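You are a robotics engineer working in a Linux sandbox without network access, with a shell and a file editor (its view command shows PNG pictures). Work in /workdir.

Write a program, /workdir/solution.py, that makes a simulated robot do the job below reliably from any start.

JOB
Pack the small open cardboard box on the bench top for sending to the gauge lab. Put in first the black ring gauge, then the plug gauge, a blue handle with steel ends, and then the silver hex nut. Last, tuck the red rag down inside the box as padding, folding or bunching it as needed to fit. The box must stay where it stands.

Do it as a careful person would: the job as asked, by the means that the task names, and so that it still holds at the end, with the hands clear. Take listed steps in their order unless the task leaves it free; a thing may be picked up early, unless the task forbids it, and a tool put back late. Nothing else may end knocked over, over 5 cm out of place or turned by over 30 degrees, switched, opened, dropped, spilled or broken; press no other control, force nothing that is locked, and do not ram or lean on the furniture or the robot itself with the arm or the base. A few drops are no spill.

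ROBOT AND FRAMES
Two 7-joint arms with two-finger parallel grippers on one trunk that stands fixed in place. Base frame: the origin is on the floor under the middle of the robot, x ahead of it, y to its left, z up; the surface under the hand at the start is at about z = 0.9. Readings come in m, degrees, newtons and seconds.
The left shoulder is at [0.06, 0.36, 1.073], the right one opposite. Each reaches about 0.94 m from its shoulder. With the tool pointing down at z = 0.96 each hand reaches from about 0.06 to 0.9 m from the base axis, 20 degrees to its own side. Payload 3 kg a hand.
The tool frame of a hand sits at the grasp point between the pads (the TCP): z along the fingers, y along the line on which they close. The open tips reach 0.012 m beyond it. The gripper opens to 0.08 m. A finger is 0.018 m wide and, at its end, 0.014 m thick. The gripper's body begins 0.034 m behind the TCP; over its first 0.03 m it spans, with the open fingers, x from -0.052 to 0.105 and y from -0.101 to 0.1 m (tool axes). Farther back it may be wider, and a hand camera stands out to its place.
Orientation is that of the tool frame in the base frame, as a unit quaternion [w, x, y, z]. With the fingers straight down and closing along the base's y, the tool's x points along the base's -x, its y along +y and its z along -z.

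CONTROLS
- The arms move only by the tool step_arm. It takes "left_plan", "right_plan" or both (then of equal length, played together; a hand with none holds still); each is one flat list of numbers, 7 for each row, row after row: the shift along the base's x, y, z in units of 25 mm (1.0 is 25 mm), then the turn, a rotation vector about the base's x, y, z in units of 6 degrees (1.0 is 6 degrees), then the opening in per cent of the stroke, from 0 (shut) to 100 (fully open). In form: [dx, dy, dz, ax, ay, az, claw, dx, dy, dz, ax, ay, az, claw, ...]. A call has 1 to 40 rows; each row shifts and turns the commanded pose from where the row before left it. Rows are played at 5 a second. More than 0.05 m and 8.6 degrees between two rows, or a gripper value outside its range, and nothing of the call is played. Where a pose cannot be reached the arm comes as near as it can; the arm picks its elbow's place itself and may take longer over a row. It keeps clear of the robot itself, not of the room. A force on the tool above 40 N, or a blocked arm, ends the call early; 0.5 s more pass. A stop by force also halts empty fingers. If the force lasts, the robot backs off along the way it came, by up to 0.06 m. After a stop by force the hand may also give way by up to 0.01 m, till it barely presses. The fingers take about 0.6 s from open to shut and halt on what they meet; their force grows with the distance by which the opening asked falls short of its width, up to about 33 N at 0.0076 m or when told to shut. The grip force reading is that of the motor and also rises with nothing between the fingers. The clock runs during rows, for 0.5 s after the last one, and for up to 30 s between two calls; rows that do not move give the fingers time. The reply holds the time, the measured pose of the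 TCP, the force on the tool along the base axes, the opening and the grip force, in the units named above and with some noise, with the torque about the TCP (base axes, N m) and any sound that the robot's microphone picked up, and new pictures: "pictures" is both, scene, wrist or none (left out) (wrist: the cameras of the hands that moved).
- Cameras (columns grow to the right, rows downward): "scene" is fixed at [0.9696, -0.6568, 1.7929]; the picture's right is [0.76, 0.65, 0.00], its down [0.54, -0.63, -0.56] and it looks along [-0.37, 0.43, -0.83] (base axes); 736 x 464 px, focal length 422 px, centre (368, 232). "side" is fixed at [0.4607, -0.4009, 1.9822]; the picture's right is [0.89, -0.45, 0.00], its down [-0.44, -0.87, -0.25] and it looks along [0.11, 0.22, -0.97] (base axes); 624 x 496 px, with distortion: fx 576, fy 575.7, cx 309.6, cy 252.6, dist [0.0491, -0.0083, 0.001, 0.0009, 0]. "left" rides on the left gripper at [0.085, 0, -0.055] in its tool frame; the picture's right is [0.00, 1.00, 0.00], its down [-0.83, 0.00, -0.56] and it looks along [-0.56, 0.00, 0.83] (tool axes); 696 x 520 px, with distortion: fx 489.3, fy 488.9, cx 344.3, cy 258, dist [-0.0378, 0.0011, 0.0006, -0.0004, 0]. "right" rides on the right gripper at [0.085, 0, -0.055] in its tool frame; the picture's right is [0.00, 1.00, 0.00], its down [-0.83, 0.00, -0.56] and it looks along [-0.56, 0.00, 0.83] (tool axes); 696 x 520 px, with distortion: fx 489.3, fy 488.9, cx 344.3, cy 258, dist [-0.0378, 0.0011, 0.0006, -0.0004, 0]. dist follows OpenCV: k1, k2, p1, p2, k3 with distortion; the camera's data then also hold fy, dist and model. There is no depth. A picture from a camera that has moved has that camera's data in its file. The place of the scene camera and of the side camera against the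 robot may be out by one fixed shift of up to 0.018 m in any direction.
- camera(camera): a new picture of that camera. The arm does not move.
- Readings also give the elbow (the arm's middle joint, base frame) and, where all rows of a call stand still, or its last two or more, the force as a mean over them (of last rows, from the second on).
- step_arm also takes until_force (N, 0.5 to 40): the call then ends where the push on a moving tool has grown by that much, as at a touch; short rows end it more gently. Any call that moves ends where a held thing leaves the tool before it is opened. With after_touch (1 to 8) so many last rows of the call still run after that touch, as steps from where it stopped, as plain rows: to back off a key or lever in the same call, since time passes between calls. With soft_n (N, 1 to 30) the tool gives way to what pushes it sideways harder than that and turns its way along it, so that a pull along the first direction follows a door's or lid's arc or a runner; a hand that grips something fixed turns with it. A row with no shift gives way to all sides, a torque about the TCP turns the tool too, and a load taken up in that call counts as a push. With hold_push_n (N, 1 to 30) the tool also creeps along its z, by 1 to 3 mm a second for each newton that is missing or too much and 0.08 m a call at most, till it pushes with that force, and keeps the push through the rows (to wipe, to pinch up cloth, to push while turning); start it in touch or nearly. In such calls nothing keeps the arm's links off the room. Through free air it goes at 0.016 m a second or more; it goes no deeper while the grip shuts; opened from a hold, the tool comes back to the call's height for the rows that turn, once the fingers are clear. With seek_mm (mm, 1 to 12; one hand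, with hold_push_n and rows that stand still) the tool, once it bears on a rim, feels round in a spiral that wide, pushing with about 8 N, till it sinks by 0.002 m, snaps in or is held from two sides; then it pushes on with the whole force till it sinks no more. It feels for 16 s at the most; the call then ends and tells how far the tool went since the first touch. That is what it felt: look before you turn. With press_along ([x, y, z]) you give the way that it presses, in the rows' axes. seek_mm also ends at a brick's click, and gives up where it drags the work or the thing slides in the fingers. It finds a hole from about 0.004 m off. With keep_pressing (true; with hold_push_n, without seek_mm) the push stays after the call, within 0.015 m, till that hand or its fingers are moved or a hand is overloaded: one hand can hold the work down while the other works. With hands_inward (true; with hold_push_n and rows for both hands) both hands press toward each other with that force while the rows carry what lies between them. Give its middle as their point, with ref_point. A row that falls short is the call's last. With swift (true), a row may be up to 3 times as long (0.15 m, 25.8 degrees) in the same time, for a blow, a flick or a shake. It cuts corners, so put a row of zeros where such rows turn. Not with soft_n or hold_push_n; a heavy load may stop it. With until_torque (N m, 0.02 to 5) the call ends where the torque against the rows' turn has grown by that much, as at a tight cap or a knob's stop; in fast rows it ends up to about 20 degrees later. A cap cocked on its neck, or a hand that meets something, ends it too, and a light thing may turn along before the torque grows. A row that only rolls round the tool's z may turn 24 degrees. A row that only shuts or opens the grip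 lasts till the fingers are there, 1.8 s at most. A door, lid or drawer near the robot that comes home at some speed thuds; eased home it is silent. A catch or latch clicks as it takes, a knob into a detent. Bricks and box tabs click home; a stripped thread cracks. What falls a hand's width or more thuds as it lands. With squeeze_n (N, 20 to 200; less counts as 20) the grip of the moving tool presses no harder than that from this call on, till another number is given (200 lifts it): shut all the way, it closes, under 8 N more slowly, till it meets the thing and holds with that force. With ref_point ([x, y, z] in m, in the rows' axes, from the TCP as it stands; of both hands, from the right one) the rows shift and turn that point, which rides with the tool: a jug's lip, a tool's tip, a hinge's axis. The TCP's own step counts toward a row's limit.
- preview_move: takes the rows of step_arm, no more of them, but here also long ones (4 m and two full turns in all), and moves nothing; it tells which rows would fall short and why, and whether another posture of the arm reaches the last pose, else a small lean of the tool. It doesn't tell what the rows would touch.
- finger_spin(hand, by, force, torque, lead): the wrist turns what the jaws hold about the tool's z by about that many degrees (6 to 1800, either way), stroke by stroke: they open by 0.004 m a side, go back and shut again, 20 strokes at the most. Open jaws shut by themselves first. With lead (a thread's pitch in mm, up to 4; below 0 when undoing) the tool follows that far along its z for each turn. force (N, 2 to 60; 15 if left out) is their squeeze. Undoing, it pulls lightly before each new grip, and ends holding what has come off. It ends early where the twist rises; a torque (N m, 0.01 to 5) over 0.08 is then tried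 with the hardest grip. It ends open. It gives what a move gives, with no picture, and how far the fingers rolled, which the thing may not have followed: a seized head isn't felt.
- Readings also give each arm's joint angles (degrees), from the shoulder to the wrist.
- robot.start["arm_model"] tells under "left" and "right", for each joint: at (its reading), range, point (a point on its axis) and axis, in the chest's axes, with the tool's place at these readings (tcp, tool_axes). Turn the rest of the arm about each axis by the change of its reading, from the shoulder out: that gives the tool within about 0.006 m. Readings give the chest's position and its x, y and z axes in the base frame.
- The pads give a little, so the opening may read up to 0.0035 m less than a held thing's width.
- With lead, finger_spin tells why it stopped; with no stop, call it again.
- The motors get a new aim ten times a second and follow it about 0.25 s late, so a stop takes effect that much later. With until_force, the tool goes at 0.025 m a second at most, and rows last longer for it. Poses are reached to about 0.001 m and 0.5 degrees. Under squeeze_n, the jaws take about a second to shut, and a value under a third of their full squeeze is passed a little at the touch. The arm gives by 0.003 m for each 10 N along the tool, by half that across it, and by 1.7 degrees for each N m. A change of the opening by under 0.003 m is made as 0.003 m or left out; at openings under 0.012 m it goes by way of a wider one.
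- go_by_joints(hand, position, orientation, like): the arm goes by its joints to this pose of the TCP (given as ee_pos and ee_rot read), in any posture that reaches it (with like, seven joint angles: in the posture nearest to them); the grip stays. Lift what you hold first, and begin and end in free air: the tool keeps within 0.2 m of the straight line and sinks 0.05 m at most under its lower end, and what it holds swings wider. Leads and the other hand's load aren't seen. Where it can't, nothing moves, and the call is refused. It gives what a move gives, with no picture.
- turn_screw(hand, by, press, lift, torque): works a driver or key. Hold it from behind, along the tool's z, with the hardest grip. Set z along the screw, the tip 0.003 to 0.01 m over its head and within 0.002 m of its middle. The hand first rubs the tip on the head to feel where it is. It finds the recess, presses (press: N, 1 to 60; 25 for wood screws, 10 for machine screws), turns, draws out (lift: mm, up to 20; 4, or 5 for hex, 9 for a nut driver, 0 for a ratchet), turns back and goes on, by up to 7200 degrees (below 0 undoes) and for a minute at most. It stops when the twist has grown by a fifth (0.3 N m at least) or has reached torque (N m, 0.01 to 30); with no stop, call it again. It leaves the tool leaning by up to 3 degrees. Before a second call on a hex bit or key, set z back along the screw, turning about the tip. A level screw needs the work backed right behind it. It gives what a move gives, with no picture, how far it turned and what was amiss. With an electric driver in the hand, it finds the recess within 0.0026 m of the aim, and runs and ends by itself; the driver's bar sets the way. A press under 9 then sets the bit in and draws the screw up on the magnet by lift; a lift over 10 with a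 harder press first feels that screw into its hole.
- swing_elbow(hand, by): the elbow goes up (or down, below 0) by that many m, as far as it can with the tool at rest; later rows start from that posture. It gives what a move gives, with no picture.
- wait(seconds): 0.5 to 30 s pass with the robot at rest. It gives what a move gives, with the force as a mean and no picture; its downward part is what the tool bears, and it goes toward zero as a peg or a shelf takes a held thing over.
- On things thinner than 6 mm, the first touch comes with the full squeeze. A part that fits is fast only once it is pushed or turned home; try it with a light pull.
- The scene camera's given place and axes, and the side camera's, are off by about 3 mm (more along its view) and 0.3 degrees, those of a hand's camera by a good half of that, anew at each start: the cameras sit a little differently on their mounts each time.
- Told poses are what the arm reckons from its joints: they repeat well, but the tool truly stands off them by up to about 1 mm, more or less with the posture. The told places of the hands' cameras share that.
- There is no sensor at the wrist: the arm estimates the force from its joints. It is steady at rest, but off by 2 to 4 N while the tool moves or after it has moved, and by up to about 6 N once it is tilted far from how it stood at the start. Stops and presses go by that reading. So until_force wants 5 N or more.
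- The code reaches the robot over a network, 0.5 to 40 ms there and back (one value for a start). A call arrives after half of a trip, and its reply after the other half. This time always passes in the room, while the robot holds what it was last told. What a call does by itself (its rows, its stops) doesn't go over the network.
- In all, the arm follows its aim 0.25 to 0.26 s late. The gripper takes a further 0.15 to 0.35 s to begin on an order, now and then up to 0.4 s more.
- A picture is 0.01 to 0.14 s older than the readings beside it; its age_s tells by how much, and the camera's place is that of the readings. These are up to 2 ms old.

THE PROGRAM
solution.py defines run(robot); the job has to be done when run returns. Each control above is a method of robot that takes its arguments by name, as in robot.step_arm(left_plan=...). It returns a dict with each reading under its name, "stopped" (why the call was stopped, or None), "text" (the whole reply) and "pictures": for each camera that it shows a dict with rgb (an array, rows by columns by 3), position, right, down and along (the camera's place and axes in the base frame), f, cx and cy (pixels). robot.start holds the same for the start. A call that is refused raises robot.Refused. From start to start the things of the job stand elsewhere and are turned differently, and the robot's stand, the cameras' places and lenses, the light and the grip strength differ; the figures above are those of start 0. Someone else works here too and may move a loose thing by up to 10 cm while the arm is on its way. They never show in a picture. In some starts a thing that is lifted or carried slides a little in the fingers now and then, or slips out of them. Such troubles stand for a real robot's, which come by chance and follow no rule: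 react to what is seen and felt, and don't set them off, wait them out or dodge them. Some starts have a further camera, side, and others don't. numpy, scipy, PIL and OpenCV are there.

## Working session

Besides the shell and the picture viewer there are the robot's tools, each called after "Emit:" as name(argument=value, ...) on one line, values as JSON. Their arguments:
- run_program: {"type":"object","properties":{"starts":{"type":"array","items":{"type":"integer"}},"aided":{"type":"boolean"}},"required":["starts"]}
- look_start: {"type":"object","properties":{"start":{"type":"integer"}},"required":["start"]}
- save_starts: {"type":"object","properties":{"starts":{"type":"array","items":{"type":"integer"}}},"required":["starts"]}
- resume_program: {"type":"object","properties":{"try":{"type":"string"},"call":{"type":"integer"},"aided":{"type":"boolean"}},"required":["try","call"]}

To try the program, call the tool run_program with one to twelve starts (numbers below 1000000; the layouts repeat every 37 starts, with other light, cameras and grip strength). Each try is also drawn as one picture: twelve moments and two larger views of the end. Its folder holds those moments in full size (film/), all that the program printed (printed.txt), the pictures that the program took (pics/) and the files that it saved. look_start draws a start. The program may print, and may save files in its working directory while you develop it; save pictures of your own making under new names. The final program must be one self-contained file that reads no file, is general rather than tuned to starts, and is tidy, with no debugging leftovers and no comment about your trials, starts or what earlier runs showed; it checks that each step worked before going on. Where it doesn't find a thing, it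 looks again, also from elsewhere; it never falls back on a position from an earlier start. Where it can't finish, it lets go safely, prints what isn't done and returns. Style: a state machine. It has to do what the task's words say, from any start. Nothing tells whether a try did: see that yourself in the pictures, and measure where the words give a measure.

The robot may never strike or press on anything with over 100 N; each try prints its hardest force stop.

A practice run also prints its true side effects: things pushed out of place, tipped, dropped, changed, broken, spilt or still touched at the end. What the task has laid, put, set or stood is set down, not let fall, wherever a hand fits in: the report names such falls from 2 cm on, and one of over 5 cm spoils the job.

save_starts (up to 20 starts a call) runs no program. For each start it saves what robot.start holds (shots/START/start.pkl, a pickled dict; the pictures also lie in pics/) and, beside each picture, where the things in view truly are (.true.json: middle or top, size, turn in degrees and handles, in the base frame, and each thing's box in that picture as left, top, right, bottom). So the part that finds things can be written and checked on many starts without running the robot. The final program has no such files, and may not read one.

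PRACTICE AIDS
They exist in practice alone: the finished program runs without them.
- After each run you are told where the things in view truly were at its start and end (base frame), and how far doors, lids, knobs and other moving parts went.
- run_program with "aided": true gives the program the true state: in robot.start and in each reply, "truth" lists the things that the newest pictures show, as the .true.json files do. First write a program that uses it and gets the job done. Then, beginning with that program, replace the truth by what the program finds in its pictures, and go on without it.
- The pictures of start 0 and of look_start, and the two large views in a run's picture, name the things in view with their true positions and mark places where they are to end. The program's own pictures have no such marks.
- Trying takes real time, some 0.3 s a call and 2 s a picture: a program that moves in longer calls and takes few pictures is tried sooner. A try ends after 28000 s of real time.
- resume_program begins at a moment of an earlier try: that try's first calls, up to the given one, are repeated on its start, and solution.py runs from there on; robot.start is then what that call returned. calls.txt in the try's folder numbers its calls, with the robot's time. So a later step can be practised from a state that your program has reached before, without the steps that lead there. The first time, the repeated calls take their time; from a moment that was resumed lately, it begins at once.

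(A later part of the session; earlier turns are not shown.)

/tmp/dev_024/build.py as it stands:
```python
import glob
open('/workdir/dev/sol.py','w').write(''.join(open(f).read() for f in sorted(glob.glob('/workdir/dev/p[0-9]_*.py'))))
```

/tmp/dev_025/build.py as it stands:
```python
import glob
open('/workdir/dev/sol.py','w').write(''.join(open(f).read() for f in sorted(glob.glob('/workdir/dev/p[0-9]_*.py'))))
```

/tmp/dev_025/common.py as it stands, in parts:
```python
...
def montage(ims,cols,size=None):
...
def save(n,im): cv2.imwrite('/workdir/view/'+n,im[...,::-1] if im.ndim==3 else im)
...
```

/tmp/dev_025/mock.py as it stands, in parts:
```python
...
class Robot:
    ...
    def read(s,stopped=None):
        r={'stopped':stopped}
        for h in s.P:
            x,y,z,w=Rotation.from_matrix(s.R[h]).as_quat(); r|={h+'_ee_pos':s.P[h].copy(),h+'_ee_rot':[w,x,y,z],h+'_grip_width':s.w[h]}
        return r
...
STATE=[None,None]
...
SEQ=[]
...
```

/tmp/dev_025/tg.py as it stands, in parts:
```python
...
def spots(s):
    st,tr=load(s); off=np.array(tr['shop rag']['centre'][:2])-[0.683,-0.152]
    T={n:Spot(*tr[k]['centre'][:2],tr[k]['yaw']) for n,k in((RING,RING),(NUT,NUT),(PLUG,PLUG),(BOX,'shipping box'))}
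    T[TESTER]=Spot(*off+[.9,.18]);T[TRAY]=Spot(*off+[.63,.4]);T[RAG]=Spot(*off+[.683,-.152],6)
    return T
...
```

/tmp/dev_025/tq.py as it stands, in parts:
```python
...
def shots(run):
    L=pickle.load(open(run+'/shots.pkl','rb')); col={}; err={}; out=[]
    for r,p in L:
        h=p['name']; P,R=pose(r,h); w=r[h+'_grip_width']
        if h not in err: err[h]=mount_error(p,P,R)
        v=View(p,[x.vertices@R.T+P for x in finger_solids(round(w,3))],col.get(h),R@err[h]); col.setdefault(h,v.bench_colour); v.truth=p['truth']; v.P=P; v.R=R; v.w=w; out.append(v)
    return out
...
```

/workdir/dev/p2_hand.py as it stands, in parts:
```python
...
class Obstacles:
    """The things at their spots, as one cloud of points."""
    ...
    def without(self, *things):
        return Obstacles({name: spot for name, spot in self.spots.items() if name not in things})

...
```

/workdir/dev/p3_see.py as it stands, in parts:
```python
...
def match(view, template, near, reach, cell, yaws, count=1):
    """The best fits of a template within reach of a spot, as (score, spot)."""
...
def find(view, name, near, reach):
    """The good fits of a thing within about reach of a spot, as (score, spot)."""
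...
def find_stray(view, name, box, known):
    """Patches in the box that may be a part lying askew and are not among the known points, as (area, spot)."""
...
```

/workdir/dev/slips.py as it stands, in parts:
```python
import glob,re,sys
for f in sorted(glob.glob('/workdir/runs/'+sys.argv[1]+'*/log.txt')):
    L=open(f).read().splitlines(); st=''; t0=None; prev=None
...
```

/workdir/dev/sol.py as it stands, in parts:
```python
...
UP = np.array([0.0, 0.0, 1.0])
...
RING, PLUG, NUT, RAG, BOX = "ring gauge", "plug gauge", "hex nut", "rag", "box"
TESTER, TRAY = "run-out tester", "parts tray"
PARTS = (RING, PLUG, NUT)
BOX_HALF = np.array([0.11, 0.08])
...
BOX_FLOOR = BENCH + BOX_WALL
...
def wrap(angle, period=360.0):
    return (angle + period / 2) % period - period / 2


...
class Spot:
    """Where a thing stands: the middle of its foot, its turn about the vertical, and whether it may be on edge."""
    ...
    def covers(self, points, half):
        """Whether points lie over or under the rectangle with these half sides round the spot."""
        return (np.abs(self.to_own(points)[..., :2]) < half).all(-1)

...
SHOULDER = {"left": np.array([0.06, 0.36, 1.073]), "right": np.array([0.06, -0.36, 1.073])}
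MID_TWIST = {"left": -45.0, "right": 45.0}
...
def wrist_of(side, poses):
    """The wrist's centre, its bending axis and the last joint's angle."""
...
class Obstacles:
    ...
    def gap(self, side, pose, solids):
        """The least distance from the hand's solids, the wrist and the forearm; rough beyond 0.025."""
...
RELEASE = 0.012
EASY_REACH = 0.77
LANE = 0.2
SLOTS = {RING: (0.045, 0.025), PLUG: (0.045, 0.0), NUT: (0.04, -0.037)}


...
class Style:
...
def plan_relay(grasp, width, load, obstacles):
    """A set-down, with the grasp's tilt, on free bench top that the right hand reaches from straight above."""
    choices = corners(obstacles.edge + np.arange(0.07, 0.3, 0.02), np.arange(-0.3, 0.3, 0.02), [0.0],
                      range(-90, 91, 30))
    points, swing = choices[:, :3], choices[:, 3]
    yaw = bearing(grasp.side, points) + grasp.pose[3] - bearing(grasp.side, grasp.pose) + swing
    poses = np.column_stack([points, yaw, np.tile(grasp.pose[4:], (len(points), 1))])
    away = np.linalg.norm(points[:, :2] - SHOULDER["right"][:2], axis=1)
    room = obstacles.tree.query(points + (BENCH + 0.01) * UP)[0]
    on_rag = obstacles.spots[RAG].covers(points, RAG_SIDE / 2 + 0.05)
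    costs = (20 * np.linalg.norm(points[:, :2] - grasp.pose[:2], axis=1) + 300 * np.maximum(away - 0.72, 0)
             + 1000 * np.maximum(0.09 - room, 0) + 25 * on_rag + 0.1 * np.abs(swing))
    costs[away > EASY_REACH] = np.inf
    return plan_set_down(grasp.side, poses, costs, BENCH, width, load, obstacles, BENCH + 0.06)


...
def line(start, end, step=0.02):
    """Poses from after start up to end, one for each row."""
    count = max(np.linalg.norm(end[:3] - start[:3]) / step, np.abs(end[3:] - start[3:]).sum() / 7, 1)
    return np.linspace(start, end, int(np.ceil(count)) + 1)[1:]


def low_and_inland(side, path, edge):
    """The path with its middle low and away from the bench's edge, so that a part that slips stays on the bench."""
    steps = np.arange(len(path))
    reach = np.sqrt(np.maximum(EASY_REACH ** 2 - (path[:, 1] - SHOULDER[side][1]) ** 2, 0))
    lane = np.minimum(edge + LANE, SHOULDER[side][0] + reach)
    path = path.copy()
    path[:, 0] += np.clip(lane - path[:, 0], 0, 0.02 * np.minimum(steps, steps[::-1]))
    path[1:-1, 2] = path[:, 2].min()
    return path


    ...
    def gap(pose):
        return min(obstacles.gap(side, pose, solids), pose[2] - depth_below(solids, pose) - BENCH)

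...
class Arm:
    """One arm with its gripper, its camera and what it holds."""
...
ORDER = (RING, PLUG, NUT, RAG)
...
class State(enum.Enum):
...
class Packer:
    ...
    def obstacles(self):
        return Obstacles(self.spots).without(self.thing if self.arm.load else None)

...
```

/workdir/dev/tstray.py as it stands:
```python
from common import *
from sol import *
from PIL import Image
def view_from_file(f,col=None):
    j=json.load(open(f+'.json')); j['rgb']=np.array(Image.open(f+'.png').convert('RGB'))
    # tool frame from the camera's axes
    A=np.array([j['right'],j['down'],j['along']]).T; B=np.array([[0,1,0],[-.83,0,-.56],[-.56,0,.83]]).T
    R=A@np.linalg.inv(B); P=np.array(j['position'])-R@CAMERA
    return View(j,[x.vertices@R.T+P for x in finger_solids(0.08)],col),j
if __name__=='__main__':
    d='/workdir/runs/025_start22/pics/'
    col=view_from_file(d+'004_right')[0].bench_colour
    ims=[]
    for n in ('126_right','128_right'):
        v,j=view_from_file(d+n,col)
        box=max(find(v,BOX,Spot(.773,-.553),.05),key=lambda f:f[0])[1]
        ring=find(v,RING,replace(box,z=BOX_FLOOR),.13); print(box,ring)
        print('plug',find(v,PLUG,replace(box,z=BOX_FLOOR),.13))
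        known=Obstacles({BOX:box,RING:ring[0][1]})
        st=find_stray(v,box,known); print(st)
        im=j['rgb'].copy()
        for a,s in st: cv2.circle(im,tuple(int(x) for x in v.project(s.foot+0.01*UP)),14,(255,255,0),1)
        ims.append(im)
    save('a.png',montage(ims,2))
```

```bash
cd /workdir/dev; cat > tstray2.py <<'E'
from tq import *
import re, collections
C=collections.Counter()
for run in sorted(glob.glob('/workdir/runs/02[04]*/shots.pkl'))+sorted(glob.glob('/workdir/runs/014*/shots.pkl')):
    run=run[:-10]; L=open(run+'/log.txt').read().splitlines(); st=''; idx=[]
    for l in L:
        if l[:1].isupper(): st=l
        m=re.match(r'\s+\d+ pic (\d+)',l)
        if m and st.startswith('CHECK'): idx.append((int(m[1]),st.split("'")[1]))
    V=shots(run)
    for i,thing in idx:
        v=V[i]; b=v.truth[BOX]; fits=find(v,BOX,Spot(*b['centre'][:2]),.02)
        if not fits: continue
        box=max(fits,key=lambda f:f[0])[1]; spots={BOX:box}
        for n in PARTS[:PARTS.index(thing)+1]:
            f=[x for x in find(v,n,replace(box,z=BOX_FLOOR),.13) if box.covers(x[1].foot,BOX_HALF)]
            if f: spots[n]=max(f,key=lambda f:f[0])[1]
        if len(spots)<PARTS.index(thing)+2: print('incomplete',run[-12:],i,thing); continue
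        o=Obstacles(spots)
        fp=[find_stray(v,n,box,o) for n in (NUT,PLUG)]
        tp=find_stray(v,thing,box,o.without(thing))
        C[thing,'n']+=1; C[thing,'fp']+=any(fp); C[thing,'tp']+=bool(tp)
        if any(fp) or not tp: print(run[-12:],i,thing,[[a for a,_ in f] for f in fp],[a for a,_ in tp])
print(sorted(C.items()))
E
(timeout 550 python mock.py 0 40 > /tmp/m1.txt 2>&1 &) ; timeout 550 python tstray2.py; sleep 200; cat /tmp/m1.txt | cut -c1-200
```

```text
[(('hex nut', 'fp'), 0), (('hex nut', 'n'), 23), (('hex nut', 'tp'), 23), (('plug gauge', 'fp'), 0), (('plug gauge', 'n'), 25), (('plug gauge', 'tp'), 25), (('ring gauge', 'fp'), 0), (('ring gauge', 'n'), 26), (('ring gauge', 'tp'), 26)]
0 ok 47 t10 
1 ok 32 t8 
2 ok 32 t8 
3 ok 36 t10 
4 ok 34 t10 
5 ok 34 t9 
6 ok 28 t10 
7 ok 28 t6 
8 ok 30 t7 
9 ok 30 t7 
10 ok 44 t11 
11 ok 30 t9 
12 ok 38 t12 
13 ok 43 t10 ['HIT grasp ring gauge FAST', 'HIT recover ring gauge FAST']
14 ok 34 t16 
15 ok 44 t9 
16 ok 28 t9 
17 ok 36 t12 
18 ok 38 t8 
19 ok 32 t14 
20 ok 28 t7 
21 ok 28 t7 
22 ok 38 t9 
23 ok 24 t7 
24 ok 34 t9 
25 ok 40 t11 
26 ok 36 t9 
```

```bash
cd /workdir/dev; python mock.py 13 | cut -c1-700; (cd /tmp/dev_025; python mock.py 13 | cut -c1-500); sleep 60; tail -14 /tmp/m1.txt
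```

```text
13 ok 43 t12 ['HIT grasp ring gauge FAST', 'HIT recover ring gauge FAST']
sur app gra rec sea app gra car set app gra car set che nex app gra car set app gra car set che nex app rec sea app gra car set app gra car set che nex pin lay ins nex fin
['ring gauge: it is not between the fingers', 'hex nut: it is not under the hand']
{'run-out tester': (np.float64(1.0), np.float64(0.08), 0), 'parts tray': (np.float64(0.73), np.float64(0.3), 0), 'box': (np.float64(0.752), np.float64(-0.576), 355), 'ring gauge': (np.float64(0.713), np.float64(-0.55), -96), 'plug gauge': (np.float64(0.798), np.float64(-0.581), 84), 'hex nut': (np.float64(0.713), np.float64(-0.603), 84), 'rag': (np.float64(0.747), np.float64(-0.61), -6)}
13 ok 43 t11 ['HIT grasp ring gauge FAST', 'HIT recover ring gauge FAST']
sur app gra rec sea app gra car set app gra car set che nex app gra car set app gra car set che nex app rec sea app gra car set app gra car set che nex pin lay ins nex fin
['ring gauge: it is not between the fingers', 'hex nut: it is not under the hand']
{'run-out tester': (np.float64(1.0), np.float64(0.08), 0), 'parts tray': (np.float64(0.73), np.float64(0.3), 0), 'box': (np.float64(0.752), np.float64(-0.576), 355), 'ring gauge': (np.float64(0.713), np.float64(-0.55), -96), 'plug gauge': (np.float64(0.798), np.float64(-0.581), 84), 'hex nut': (np.float64(0.713), np.float64(-0.603), 84), 'rag': (np.float64(0.747), np.float64(-0.61), -6)}
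20 ok 28 t7 
21 ok 28 t7 
22 ok 38 t9 
23 ok 24 t7 
24 ok 34 t9 
25 ok 40 t11 
26 ok 36 t9 
27 ok 36 t21 
28 ok 30 t8 
29 ok 36 t16 
30 ok 42 t24 
31 ok 28 t8 
32 ok 32 t12 
33 ok 32 t10 
```

```bash
cd /workdir/dev; cat > troute.py <<'E'
import mock, sol, io, contextlib, numpy as np, cv2
from sol import *
pr=sol.plan_route; rec=[]
def spy(side,start,goal,solids,obstacles,loaded):
    p=pr(side,start,goal,solids,obstacles,loaded)
    if loaded and mock.STATE[1]!=RAG:
        try: q=pr(side,start,goal,solids,obstacles,False)
        except Trouble: q=p
        rec.append((np.vstack([start,p]),np.vstack([start,q]),obstacles))
    return p
sol.plan_route=spy
for seed in range(100,108):
    with contextlib.redirect_stdout(io.StringIO()): run(mock.Robot(seed))
ims=[]
for p,q,o in rec:
    print(len(p),len(q),'same' if p.shape==q.shape and np.allclose(p,q) else '    ','edge %.3f %.3f'%(np.mean(p[:,0])-o.edge,np.mean(q[:,0])-o.edge),'z %.3f %.3f'%(p[:,2].mean(),q[:,2].mean()),'step %.3f'%np.linalg.norm(np.diff(p[:,:3],axis=0),axis=1).max())
    im=np.full((330,420,3),255,np.uint8)
    f=lambda P:np.column_stack([(0.35-P[:,1])*380,(1.05-P[:,0])*380]).astype(np.int32)
    g=lambda P:np.column_stack([(0.35-P[:,1])*380,325-(P[:,2]-.9)*600]).astype(np.int32)
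    for u in f(o.points): cv2.circle(im,tuple(map(int,u)),0,(150,150,150))
    e=int((1.05-o.edge)*380); cv2.line(im,(0,e),(420,e),(0,0,0)); cv2.line(im,(0,325),(420,325),(0,0,0))
    for P,c in((q,(0,0,255)),(p,(255,0,0))): cv2.polylines(im,[f(P)],False,c); cv2.polylines(im,[g(P)],False,c)
    ims.append(im)
from common import montage,save
save('a.png',montage(ims[:16],4))
E
python troute.py
```

```text
11 11      edge 0.152 0.146 z 0.945 0.947 step 0.039
29 29      edge 0.177 0.112 z 0.974 0.987 step 0.029
23 23      edge 0.178 0.139 z 0.986 0.992 step 0.033
40 40      edge 0.165 0.094 z 0.971 0.985 step 0.036
14 14      edge 0.217 0.208 z 0.944 0.947 step 0.038
33 33      edge 0.180 0.111 z 0.972 0.988 step 0.030
27 27      edge 0.195 0.171 z 0.984 0.992 step 0.028
30 30      edge 0.183 0.127 z 0.971 0.987 step 0.031
33 33      edge 0.183 0.133 z 0.978 0.989 step 0.031
14 14      edge 0.276 0.276 z 0.944 0.947 step 0.020
15 15      edge 0.238 0.238 z 0.997 0.997 step 0.027
18 18      edge 0.204 0.188 z 0.949 0.951 step 0.036
38 38      edge 0.200 0.172 z 0.974 0.990 step 0.031
24 24      edge 0.242 0.242 z 0.987 0.996 step 0.028
13 13      edge 0.190 0.176 z 0.942 0.946 step 0.038
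37 37      edge 0.188 0.145 z 0.975 0.987 step 0.030
19 19      edge 0.178 0.142 z 0.988 0.991 step 0.038
14 14      edge 0.229 0.224 z 0.944 0.947 step 0.038
32 32      edge 0.208 0.194 z 0.977 0.991 step 0.031
40 40 same edge 0.173 0.173 z 0.989 0.989 step 0.021
37 37      edge 0.186 0.146 z 0.975 0.987 step 0.028
12 12      edge 0.219 0.213 z 0.944 0.947 step 0.039
28 28      edge 0.200 0.184 z 0.978 0.987 step 0.031
30 30      edge 0.193 0.166 z 0.974 0.989 step 0.031
29 29      edge 0.197 0.174 z 0.972 0.988 step 0.031
25 25      edge 0.188 0.151 z 0.986 0.994 step 0.029
30 30      edge 0.195 0.171 z 0.978 0.996 step 0.035
37 37      edge 0.173 0.090 z 0.975 0.986 step 0.033
16 16      edge 0.287 0.287 z 0.967 0.968 step 0.028
23 23      edge 0.200 0.198 z 0.982 0.989 step 0.028
33 33      edge 0.199 0.189 z 0.989 0.992 step 0.024
36 36      edge 0.200 0.196 z 0.975 0.987 step 0.028
24 23      edge 0.225 0.218 z 0.963 0.963 step 0.037
33 33      edge 0.213 0.202 z 0.976 0.988 step 0.031
23 22      edge 0.190 0.162 z 1.007 1.008 step 0.032
35 35      edge 0.198 0.179 z 0.974 0.986 step 0.031
32 32      edge 0.192 0.156 z 0.977 0.987 step 0.029
```

View /workdir/view/a.png

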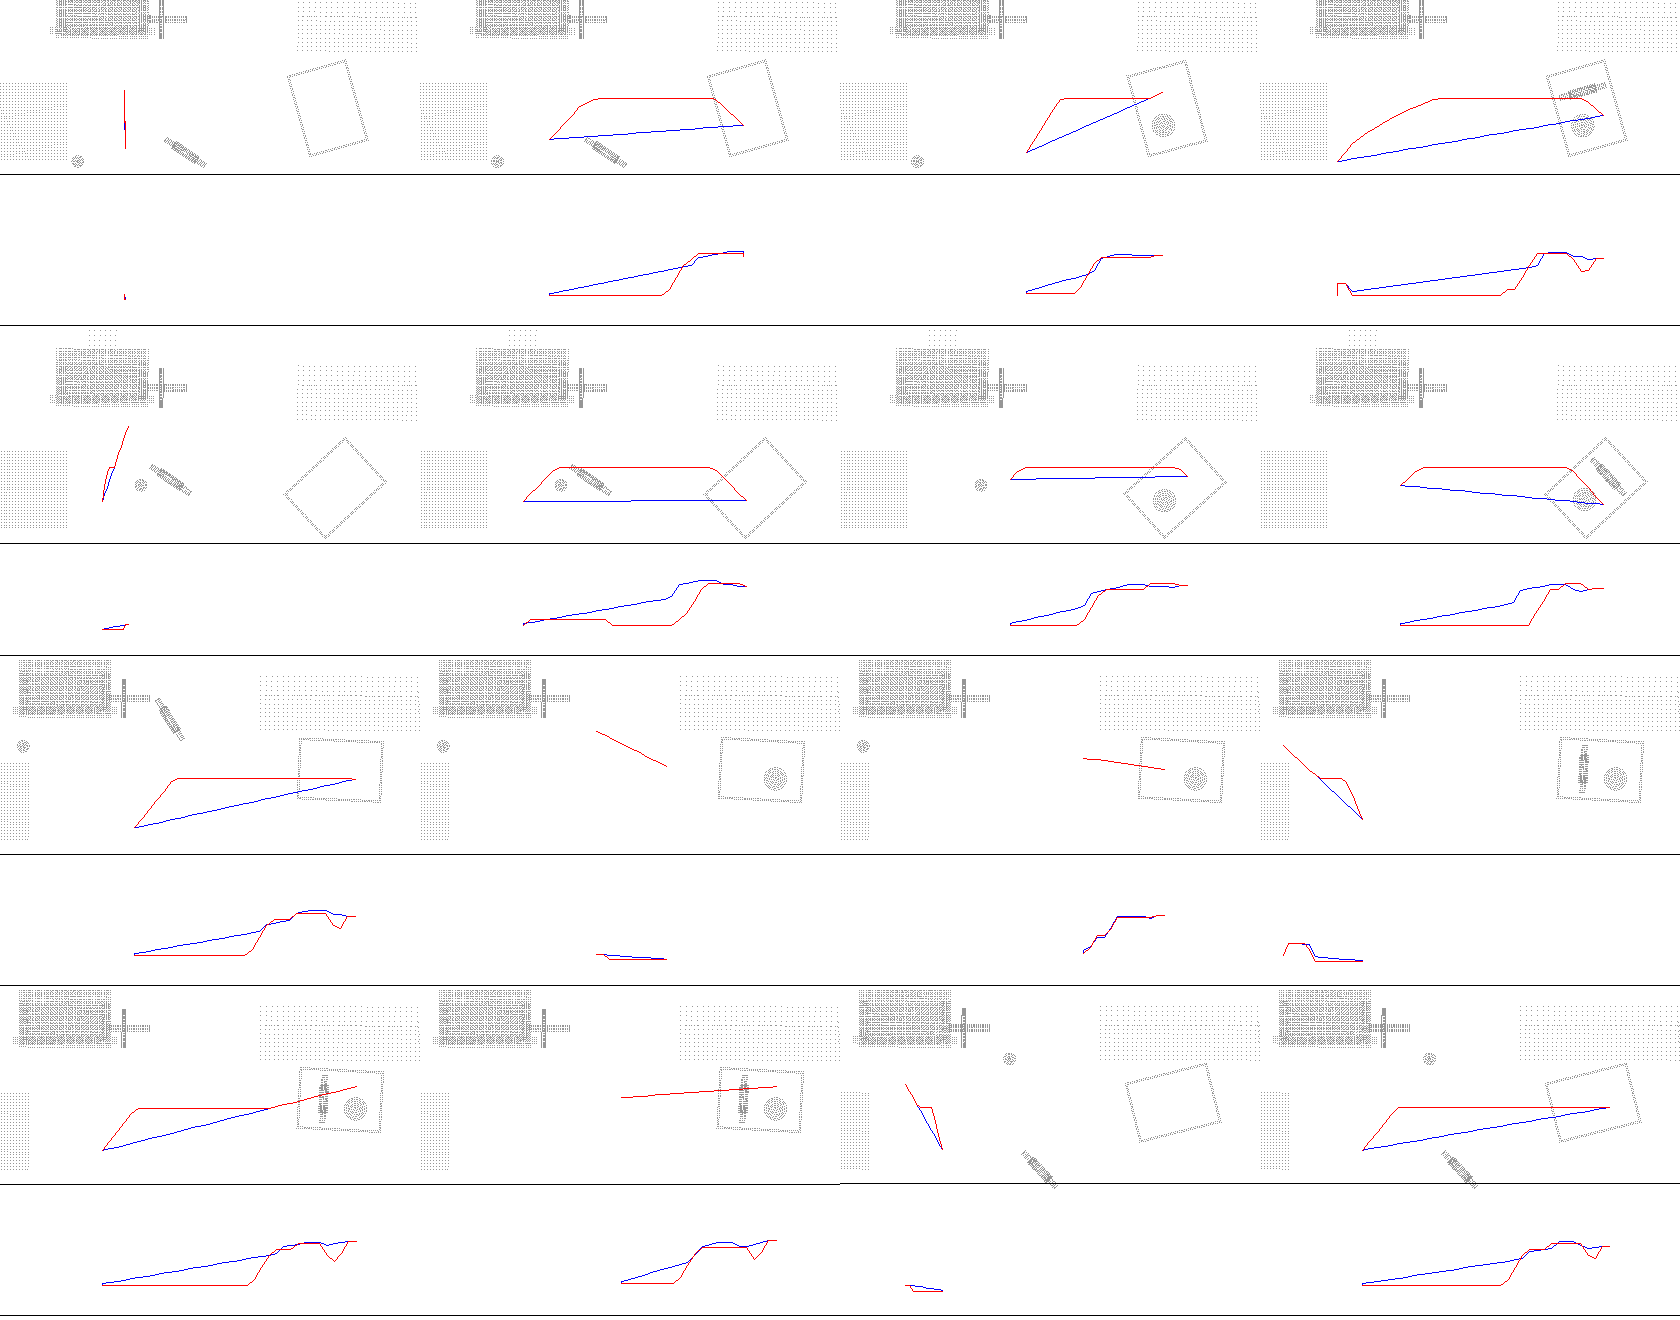

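```bash
cd /workdir/dev; python - <<'E'
def sub(f,a,b):
    s=open(f).read(); assert s.count(a)==1,(f,a,s.count(a)); open(f,'w').write(s.replace(a,b))
sub('p4_plan.py','''    steps = np.arange(len(path))
    reach = np.sqrt(np.maximum(EASY_REACH ** 2 - (path[:, 1] - SHOULDER[side][1]) ** 2, 0))
    lane = np.minimum(edge + LANE, SHOULDER[side][0] + reach)
    path = path.copy()
    path[:, 0] += np.clip(lane - path[:, 0], 0, 0.02 * np.minimum(steps, steps[::-1]))
    path[1:-1, 2] = path[:, 2].min()
    return path
''','''    path, y = path.copy(), path[:, 1]
    reach = np.sqrt(np.maximum(EASY_REACH ** 2 - (y - SHOULDER[side][1]) ** 2, 0))
    lane = np.minimum(edge + LANE, SHOULDER[side][0] + reach)
    path[:, 0] += np.clip(lane - path[:, 0], 0, np.minimum(np.abs(y - y[0]), np.abs(y - y[-1])))
    path[np.linalg.norm(path[:, :2] - path[-1, :2], axis=1) > RUN_IN, 2] = path[0, 2]
    return path
''')
sub('p4_plan.py','''LANE = 0.2
''','''LANE = 0.2
RUN_IN = 0.16
''')
sub('p4_plan.py','''             + 1000 * np.maximum(0.09 - room, 0) + 25 * on_rag + 0.1 * np.abs(swing))''','''             + 1000 * np.maximum(0.09 - room, 0) + 150 * np.maximum(obstacles.edge + 0.15 - points[:, 0], 0)
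             + 25 * on_rag + 0.1 * np.abs(swing))''')
E
python build.py; awk 'length>120' sol.py; python troute.py | awk '{print}' | tail -40 | sort -k10 | tail -5
```

```text
19 19      edge 0.223 0.218 z 0.946 0.946 step 0.032
23 23      edge 0.229 0.218 z 0.965 0.963 step 0.032
19 19      edge 0.176 0.142 z 0.990 0.991 step 0.037
40 40 same edge 0.173 0.173 z 0.989 0.989 step 0.021
40 40 same edge 0.094 0.094 z 0.985 0.985 step 0.028
```

View /workdir/view/a.png

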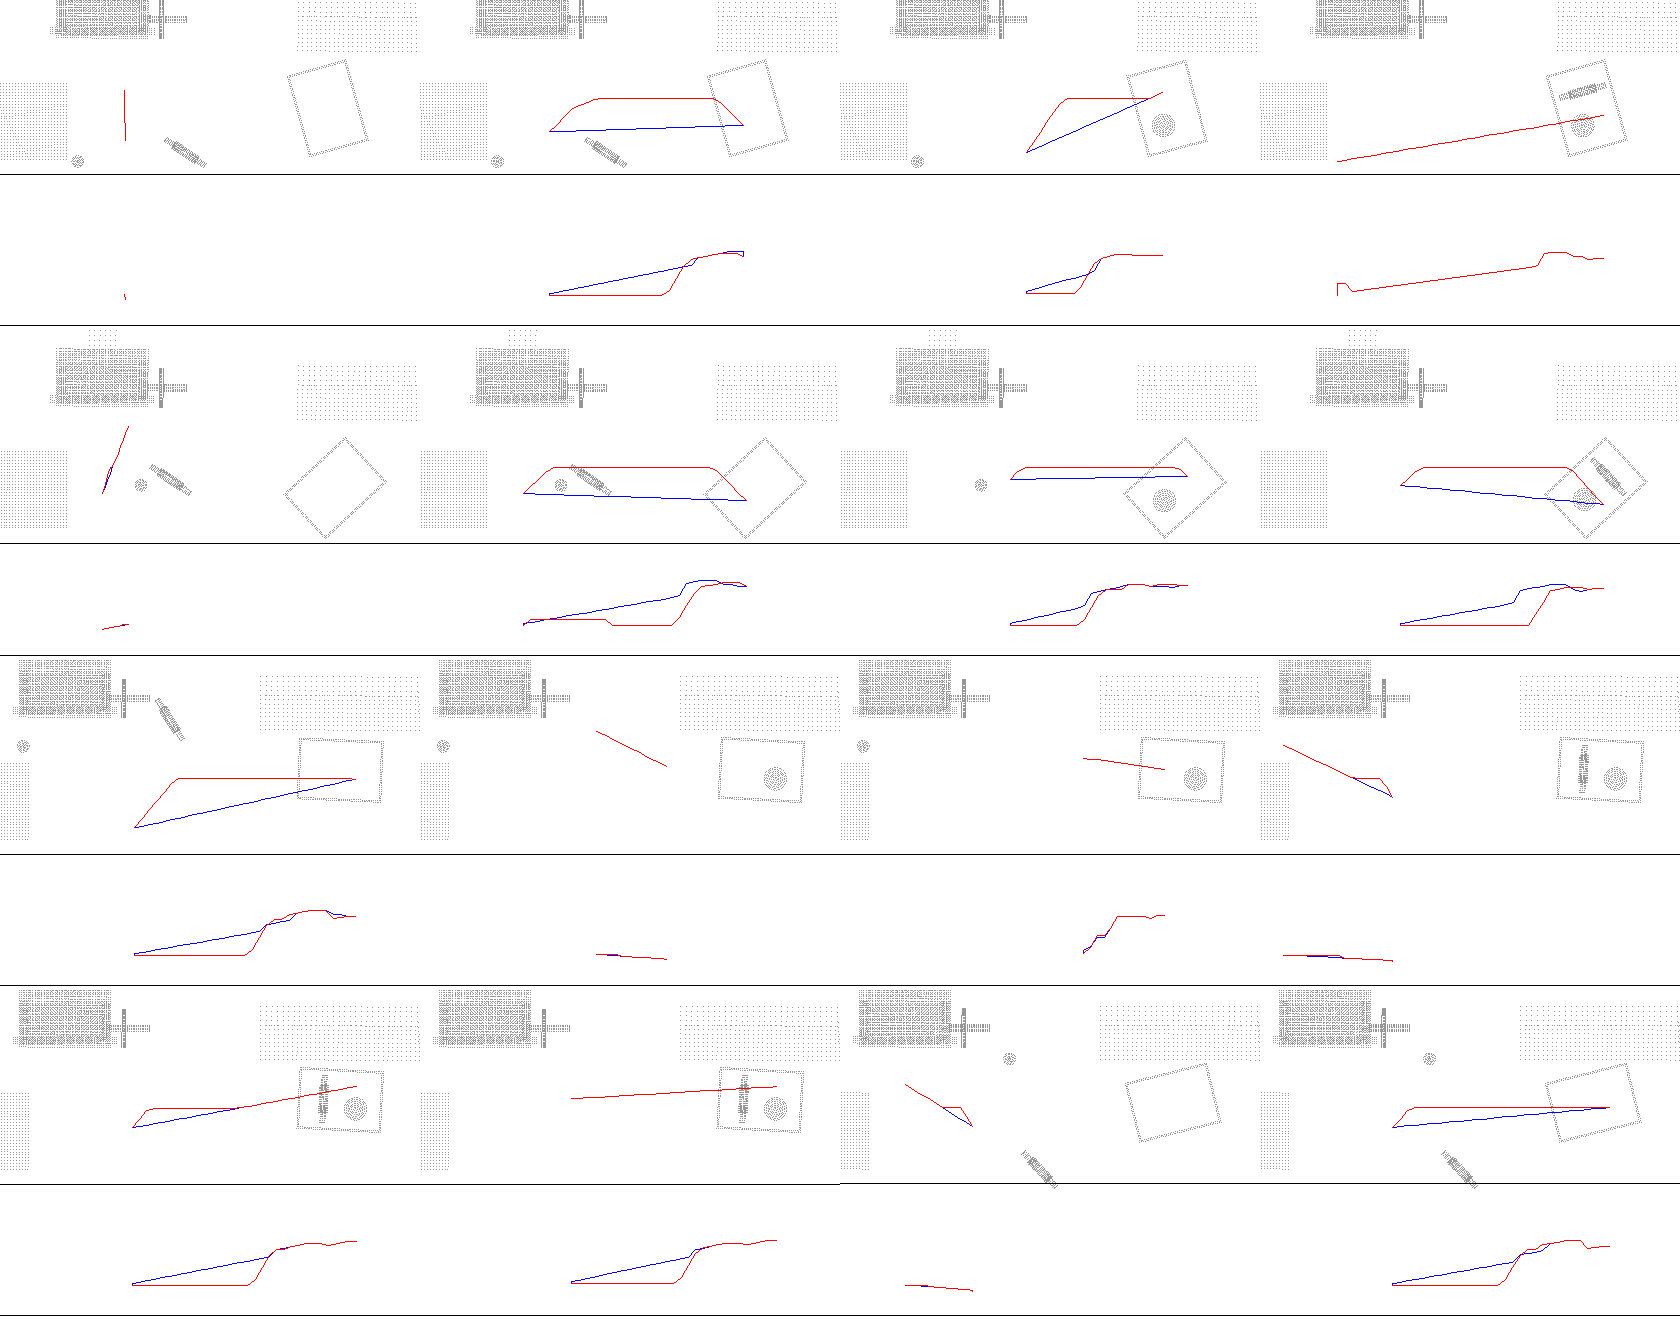

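```bash
cd /workdir/dev; cat > troute2.py <<'E'
import mock, sol, io, contextlib, numpy as np, sys
from sol import *
pr=sol.plan_route; N=[0,0]
def spy(side,start,goal,solids,obstacles,loaded):
    p=pr(side,start,goal,solids,obstacles,loaded)
    if loaded and mock.STATE[1]!=RAG:
        lv=low_and_inland(side,np.vstack([start,line(start,goal)]),obstacles.edge); N[0]+=1
        if np.linalg.norm(p[:,None,:2]-lv[None,1:,:2],axis=-1).min(0).max()>.002:
            N[1]+=1
            w,_,t=wrist_of(side,lv)
            print(side,start.round(2),goal.round(2),'stretch %.3f'%np.linalg.norm(w-SHOULDER[side],axis=1).max(),'twist %.0f'%np.abs(wrap(t-MID_TWIST[side])).max(),file=sys.stderr)
    return p
sol.plan_route=spy
for seed in range(100,120):
    with contextlib.redirect_stdout(io.StringIO()): run(mock.Robot(seed))
print(N)
E
python troute2.py
```

```text
[90, 4]right [ 0.63  0.15  0.95 85.28  0.   -0.  ] [  0.75  -0.55   1.01 105.64  15.     0.  ] stretch 0.718 twist 77
right [ 7.4000e-01  1.0000e-01  9.5000e-01  1.8981e+02  0.0000e+00 -1.5000e+01] [  0.79  -0.53   1.02 -44.83  17.5  -15.  ] stretch 0.727 twist 109
right [ 8.900e-01 -1.600e-01  9.500e-01  1.609e+02  0.000e+00 -3.000e+01] [ 6.9000e-01 -4.0000e-02  9.4000e-01  1.7464e+02  0.0000e+00 -3.0000e+01] stretch 0.690 twist 96
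right [ 0.9  -0.15  0.95 25.69  0.   30.  ] [ 0.73 -0.1   0.94 32.43  0.   30.  ] stretch 0.693 twist 31
```

```bash
cd /workdir/dev; python - <<'E'
def sub(f,a,b):
    s=open(f).read(); assert s.count(a)==1,(f,a,s.count(a)); open(f,'w').write(s.replace(a,b))
sub('p4_plan.py','EASY_REACH = 0.77\n','EASY_REACH = 0.745\n')
sub('p4_plan.py','costs[away > EASY_REACH] = np.inf','costs[away > EASY_REACH + 0.025] = np.inf')
E
python build.py; awk 'length>120' sol.py; (timeout 560 python mock.py 40 85 > /tmp/m1.txt 2>&1 &) ; timeout 560 python mock.py 85 130 > /tmp/m2.txt 2>&1; sleep 10; cat /tmp/m1.txt /tmp/m2.txt | awk '$2!="ok" || NF>4' | cut -c1-250; cat /tmp/m1.txt /tmp/m2.txt | wc -l
```

```text
48 ok 38 t14 ['HIT grasp ring gauge FAST', 'HIT recover ring gauge FAST']
59 ok 44 t11 ['HIT grasp ring gauge FAST', 'HIT recover ring gauge FAST']
79 ok 47 t22 ['plug gauge: there is no free way for the right hand']
95 ok 42 t21 ['HIT grasp ring gauge FAST', 'HIT recover ring gauge FAST']
88
```

```bash
cd /workdir/dev; cat > tm.py <<'E'
import mock, sol, io, contextlib, sys, numpy as np
from sol import *
g=Arm.grip
def grip(self,o):
    R=self.robot
    if o==0 and mock.STATE[0]=='grasp' and mock.STATE[1]==RING:
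        s=R.T[RING]; d=s.foot+UP*.012-R.P[self.side]
        print('ring offset in tool axes mm',(R.R[self.side].T@d*1e3).round(1),'norm %.1f'%(np.linalg.norm(d)*1e3),file=sys.stderr)
    return g(self,o)
Arm.grip=grip
pr=sol.plan_route
def spy(side,start,goal,solids,obstacles,loaded):
    try: return pr(side,start,goal,solids,obstacles,loaded)
    except Trouble:
        print('no way',mock.STATE,side,start.round(3).tolist(),goal.round(3).tolist(),loaded,'gaps',obstacles.gap(side,start,solids),obstacles.gap(side,goal,solids),{n:(round(s.x,3),round(s.y,3),round(s.yaw)) for n,s in obstacles.spots.items()},file=sys.stderr); raise
sol.plan_route=spy
for seed in map(int,sys.argv[1:]):
    print(seed,file=sys.stderr)
    with contextlib.redirect_stdout(io.StringIO()): run(mock.Robot(seed))
E
python tm.py 48 59 95 79 2>&1 | sed 's/np.float64//g'
```

```text
48
ring offset in tool axes mm [10.9  0.3  6.4] norm 12.6
ring offset in tool axes mm [ 8.4 -0.3  5.9] norm 10.3
59
ring offset in tool axes mm [ 3.8 -0.8 12.1] norm 12.7
ring offset in tool axes mm [ 4.2 -1.4 12.4] norm 13.2
ring offset in tool axes mm [ 3.2 -0.2 11.4] norm 11.9
ring offset in tool axes mm [-0.1  0.6  3. ] norm 3.1
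95
ring offset in tool axes mm [-0.4  1.8  3. ] norm 3.5
ring offset in tool axes mm [10.9 -0.5  6. ] norm 12.4
ring offset in tool axes mm [0.7 0.4 6. ] norm 6.0
79
ring offset in tool axes mm [-0. -2.  3.] norm 3.6
ring offset in tool axes mm [-0.7  0.7  6. ] norm 6.1
no way ['approach', 'plug gauge'] right [0.825, -0.359, 1.106, 67.403, 0.0, 10.0] [0.882, -0.226, 1.001, 131.951, -7.0, -25.0] False gaps 0.05644434890371015 0.019749233341777167 {'ring gauge': ((0.632), (-0.566), -71), 'plug gauge': ((0.908), (-0.224), 107), 'hex nut': ((0.805), (-0.063), 196), 'rag': ((0.683), (-0.25), 96), 'run-out tester': ((0.9), (0.082), 0), 'box': ((0.677), (-0.572), 20), 'parts tray': ((0.63), (0.3), 1)}
```

```bash
cd /workdir; cat > solution.py <<'E'
import sys; sys.path.insert(0,'/workdir/dev')
from sol import *
class P(Packer):
    def survey(self):
        self.spots={TESTER:Spot(1.0,0.08),TRAY:Spot(.73,.3),BOX:Spot(.773,-.553,169.6),RING:Spot(.81,-.595,0,BOX_FLOOR),PLUG:Spot(.71,-.38),NUT:Spot(.621,.062,-24),RAG:Spot(.781,-.244,95)}
        self.to_pack.pop(0)
        self.arm.opening=0.0
        return State.RECOVER
def run(robot): P(robot).run()
E
```

```text
(no output)
```

Emit:
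resume_program(try="025_start22", call=69, aided=true)

```text
start 22: the program ran to its end; ended at 335 s after 67 calls; force stops 0; side effects: none; picture: runs/027_start22/film.png
truly, at the start (base frame, m): ring gauge middle [0.843, -0.058, 0.91], turned -120.0 degrees; shipping box middle [0.773, -0.553, 0.935], turned 169.0 degrees; plug gauge middle [0.702, 0.111, 0.91], turned 70.0 degrees; hex nut middle [0.621, 0.062, 0.907], turned -24.0 degrees; shop rag middle [0.782, -0.252, 0.901], its own corners [[0.67, -0.163, 0.901], [0.692, -0.359, 0.901], [0.889, -0.338, 0.901], [0.867, -0.142, 0.901]], 100% lying open; shaft middle [0.732, 0.216, 0.915], turned -91.0 degrees; shaft middle [0.728, 0.273, 0.915], turned -90.0 degrees; parts tray middle [0.73, 0.3, 0.912], turned -90.0 degrees
truly, at the end (base frame, m): ring gauge middle [0.81, -0.595, 0.914], turned 124.0 degrees; shipping box middle [0.773, -0.553, 0.935], turned 169.0 degrees; plug gauge middle [0.725, -0.539, 0.914], turned 79.0 degrees; hex nut middle [0.816, -0.529, 0.911], turned 136.0 degrees; shop rag middle [0.778, -0.541, 0.922], its own corners [[0.865, -0.602, 0.911], [0.692, -0.562, 0.905], [0.688, -0.558, 0.905], [0.852, -0.606, 0.925]], 52% lying open; shaft middle [0.73, 0.383, 0.915], turned -90.0 degrees; shaft middle [0.729, 0.327, 0.915], turned -90.0 degrees; parts tray middle [0.73, 0.3, 0.912], turned -90.0 degrees; shaft middle [0.728, 0.273, 0.915], turned -90.0 degrees
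truly, parts that move: wipes drawer slides from 0 (shut) to 368 (open) mm: -0 at the start, -0 to -0 on the way, -0 at the end; run-out tester crank turns from 0 (shut) to 360 (open) degrees: 0 at the start, 0 to 0 on the way, 0 at the end; crack tester sprung tail contact slides from 0 (shut) to 7 (open) mm: 0 at the start, 0 to 0 on the way, 0 at the end; crack tester clamp lever turns from 0 (shut) to 60 (open) degrees: 0 at the start, 0 to 0 on the way, 0 at the end; run-out tester front roller turns from 0 (shut) to 360 (open) degrees: 0 at the start, 0 to 0 on the way, 0 at the end; run-out tester rear roller turns from 0 (shut) to 360 (open) degrees: 0 at the start, 0 to 0 on the way, 0 at the end; run-out tester dial plunger slides from 0 (shut) to 6 (open) mm: -0 at the start, -0 to -0 on the way, -0 at the end
plug gauge: it is no longer where it was
```

View /workdir/runs/027_start22/film.png

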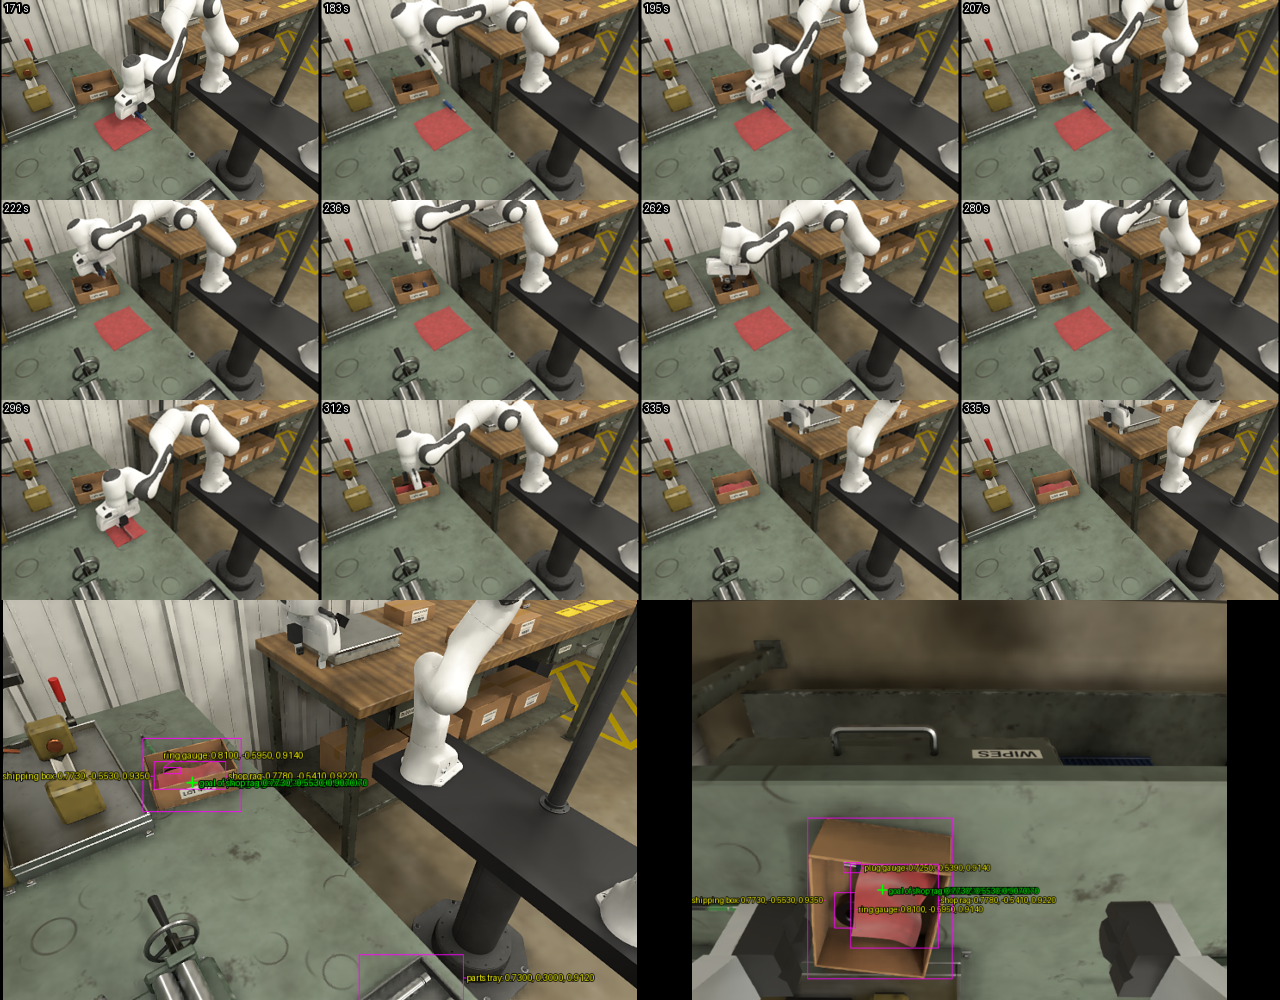

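```bash
cd /workdir; cp dev/sol.py solution.py; ls runs/027_start22/pics | grep png | tr '\n' ' '; head -12 runs/027_start22/calls.txt; sed -n 68,85p runs/027_start22/calls.txt
```

```text
094_right.png 096_right.png 098_right.png 102_right.png 105_right.png 107_right.png 110_right.png 113_right.png 119_right.png 126_right.png 128_right.png 132_right.png 138_right.png 144_right.png 147_right.png 149_right.png 162_right.png 164_right.png 166_right.png 1 5.0 s step_arm
2 8.2 s step_arm
3 8.2 s camera
4 14.9 s step_arm
5 15.0 s camera
6 25.6 s step_arm
7 25.7 s camera
8 33.2 s step_arm
9 36.4 s step_arm
10 36.4 s camera
11 46.3 s step_arm
12 46.4 s camera
68 171.3 s step_arm
69 176.8 s step_arm
70 178.7 s step_arm
71 183.3 s step_arm
72 183.4 s camera
73 186.4 s step_arm
74 186.4 s camera
75 190.7 s step_arm
76 190.7 s camera
77 191.9 s step_arm
78 194.6 s step_arm
79 194.7 s camera
80 196.2 s step_arm
81 200.6 s step_arm
82 200.6 s camera
83 203.6 s step_arm
84 203.6 s camera
85 207.5 s step_arm
```

```bash
cd /workdir/dev; sed -i 's/st=find_stray(v,box,known); print(st)/st=find_stray(v,PLUG,box,known)+find_stray(v,NUT,box,known); print("strays",st)/' tstray.py; python tstray.py | grep strays; cat > tl.py <<'E'
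import mock, sol, sys
from sol import *
for lost in ORDER:
    R=mock.Robot(6); R.move=None; R.slips=0; st=R.step_arm
    def step(st=st,R=R,lost=lost,**k):
        if R.held and R.held[0]==lost and mock.STATE[0] in('carry','lay'): R.held=None; R.w['right']=R.w['left']*0 if False else R.w['right']; R.w[[x for x in k if 'plan' in x][0][:-5]]=0
        return st(**k)
    R.step_arm=step; mock.SEQ.clear(); print('== lost',lost); run(R); print(' '.join(mock.SEQ),R.log,{h:R.P[h].round(2).tolist() for h in R.P})
E
python tl.py
```

```text
strays []
strays []
== lost ring gauge
ring gauge: it is not between the fingers
ring gauge: it is not seen in the box
ring gauge: it is not seen in the box
ring gauge: it is not seen in the box
ring gauge: it is not seen in the box
not packed: ring gauge, plug gauge, hex nut, rag
sur app gra car set rec sea che rec sea che rec sea che rec sea che fin [] {'left': [0.45, 0.45, 1.22], 'right': [0.45, -0.45, 1.22]}
== lost plug gauge
plug gauge: it is not between the fingers
plug gauge: it is not seen in the box
plug gauge: it is not seen in the box
plug gauge: it is not seen in the box
plug gauge: it is not seen in the box
not packed: plug gauge, hex nut, rag
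sur app gra car set che nex app gra car set rec sea che rec sea che rec sea che rec sea che fin [] {'left': [0.45, 0.45, 1.22], 'right': [0.45, -0.45, 1.22]}
== lost hex nut
hex nut: it is not between the fingers
hex nut: it is not seen in the box
hex nut: it is not seen in the box
hex nut: it is not seen in the box
hex nut: it is not seen in the box
not packed: hex nut, rag
sur app gra car set che nex app gra car set che nex app gra car set rec sea che rec sea che rec sea che rec sea che fin [] {'left': [0.45, 0.45, 1.22], 'right': [0.45, -0.45, 1.22]}
== lost rag
rag: it is not between the fingers
rag: it is not seen in the box
rag: it is not seen in the box
rag: it is not seen in the box
rag: it is not seen in the box
not packed: rag
sur app gra car set che nex app gra car set che nex app gra car set che nex pin lay rec sea ins rec sea ins rec sea ins rec sea ins fin [] {'left': [0.45, 0.45, 1.22], 'right': [0.45, -0.45, 1.22]}
```

```bash
cd /workdir/dev; diff /tmp/dev_025/sol.py sol.py; cp sol.py ../solution.py; rm -rf /tmp/dev_028; mkdir /tmp/dev_028; cp *.py /tmp/dev_028/; grep -n "open(\|import \|truth\|start[0-9]\|TODO" ../solution.py
```

```text
281a282,286
>     @property
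>     def edge(self):
>         """The x of the bench's edge."""
>         return self.spots[TESTER].x + BENCH_EDGE
> 
632,633c637,638
< def find_stray(view, box, known):
<     """Patches in the box that are neither card nor among the known points, as (area, spot)."""
---
> def find_stray(view, name, box, known):
>     """Patches in the box that may be a part lying askew and are not among the known points, as (area, spot)."""
639,640c644,646
<     apart = known.tree.query(points)[0] > 0.008
<     patches = blobs(seen & inside & apart & ~is_box_inside(tones), grid, 0.01)
---
>     apart = known.tree.query(points - 0.005 * UP)[0] > 0.009
>     coloured = is_blue(tones) if name == PLUG else ~is_box_inside(tones)
>     patches = blobs(seen & inside & apart & coloured, grid, 0.01)
665a672,674
> EASY_REACH = 0.745
> LANE = 0.2
> RUN_IN = 0.16
833,834c842,843
<     edge = obstacles.spots[TESTER].x + BENCH_EDGE
<     choices = corners(edge + np.arange(0.07, 0.3, 0.02), np.arange(-0.3, 0.3, 0.02), [0.0], range(-90, 91, 30))
---
>     choices = corners(obstacles.edge + np.arange(0.07, 0.3, 0.02), np.arange(-0.3, 0.3, 0.02), [0.0],
>                       range(-90, 91, 30))
842,843c851,853
<              + 1000 * np.maximum(0.09 - room, 0) + 25 * on_rag + 0.1 * np.abs(swing))
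<     costs[away > 0.77] = np.inf
---
>              + 1000 * np.maximum(0.09 - room, 0) + 150 * np.maximum(obstacles.edge + 0.15 - points[:, 0], 0)
>              + 25 * on_rag + 0.1 * np.abs(swing))
>     costs[away > EASY_REACH + 0.025] = np.inf
865c875,885
< def plan_route(side, start, goal, solids, obstacles):
---
> def low_and_inland(side, path, edge):
>     """The path with its middle low and away from the bench's edge, so that a part that slips stays on the bench."""
>     path, y = path.copy(), path[:, 1]
>     reach = np.sqrt(np.maximum(EASY_REACH ** 2 - (y - SHOULDER[side][1]) ** 2, 0))
>     lane = np.minimum(edge + LANE, SHOULDER[side][0] + reach)
>     path[:, 0] += np.clip(lane - path[:, 0], 0, np.minimum(np.abs(y - y[0]), np.abs(y - y[-1])))
>     path[np.linalg.norm(path[:, :2] - path[-1, :2], axis=1) > RUN_IN, 2] = path[0, 2]
>     return path
> 
> 
> def plan_route(side, start, goal, solids, obstacles, loaded):
874a895
>     levels = []
877c898,901
<         level = np.vstack([first, line(first, last)])
---
>         levels.append(np.vstack([first, line(first, last)]))
>     if loaded:
>         levels.insert(0, low_and_inland(side, levels[0], obstacles.edge))
>     for level in levels:
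940c964
<         if not self.follow(plan_route(self.side, self.pose, goal, self.solids, obstacles)):
---
>         if not self.follow(plan_route(self.side, self.pose, goal, self.solids, obstacles, self.load is not None)):
1286c1310
<             strays.append(find_stray(view, self.spots[BOX], self.obstacles.without(self.thing)))
---
>             strays.append(find_stray(view, self.thing, self.spots[BOX], self.obstacles.without(self.thing)))
12:import enum
13:import functools
14:import itertools
15:from dataclasses import dataclass, replace
17:import cv2
18:import numpy as np
19:from scipy.optimize import least_squares
20:from scipy.spatial import ConvexHull, cKDTree
21:from scipy.spatial.transform import Rotation
```

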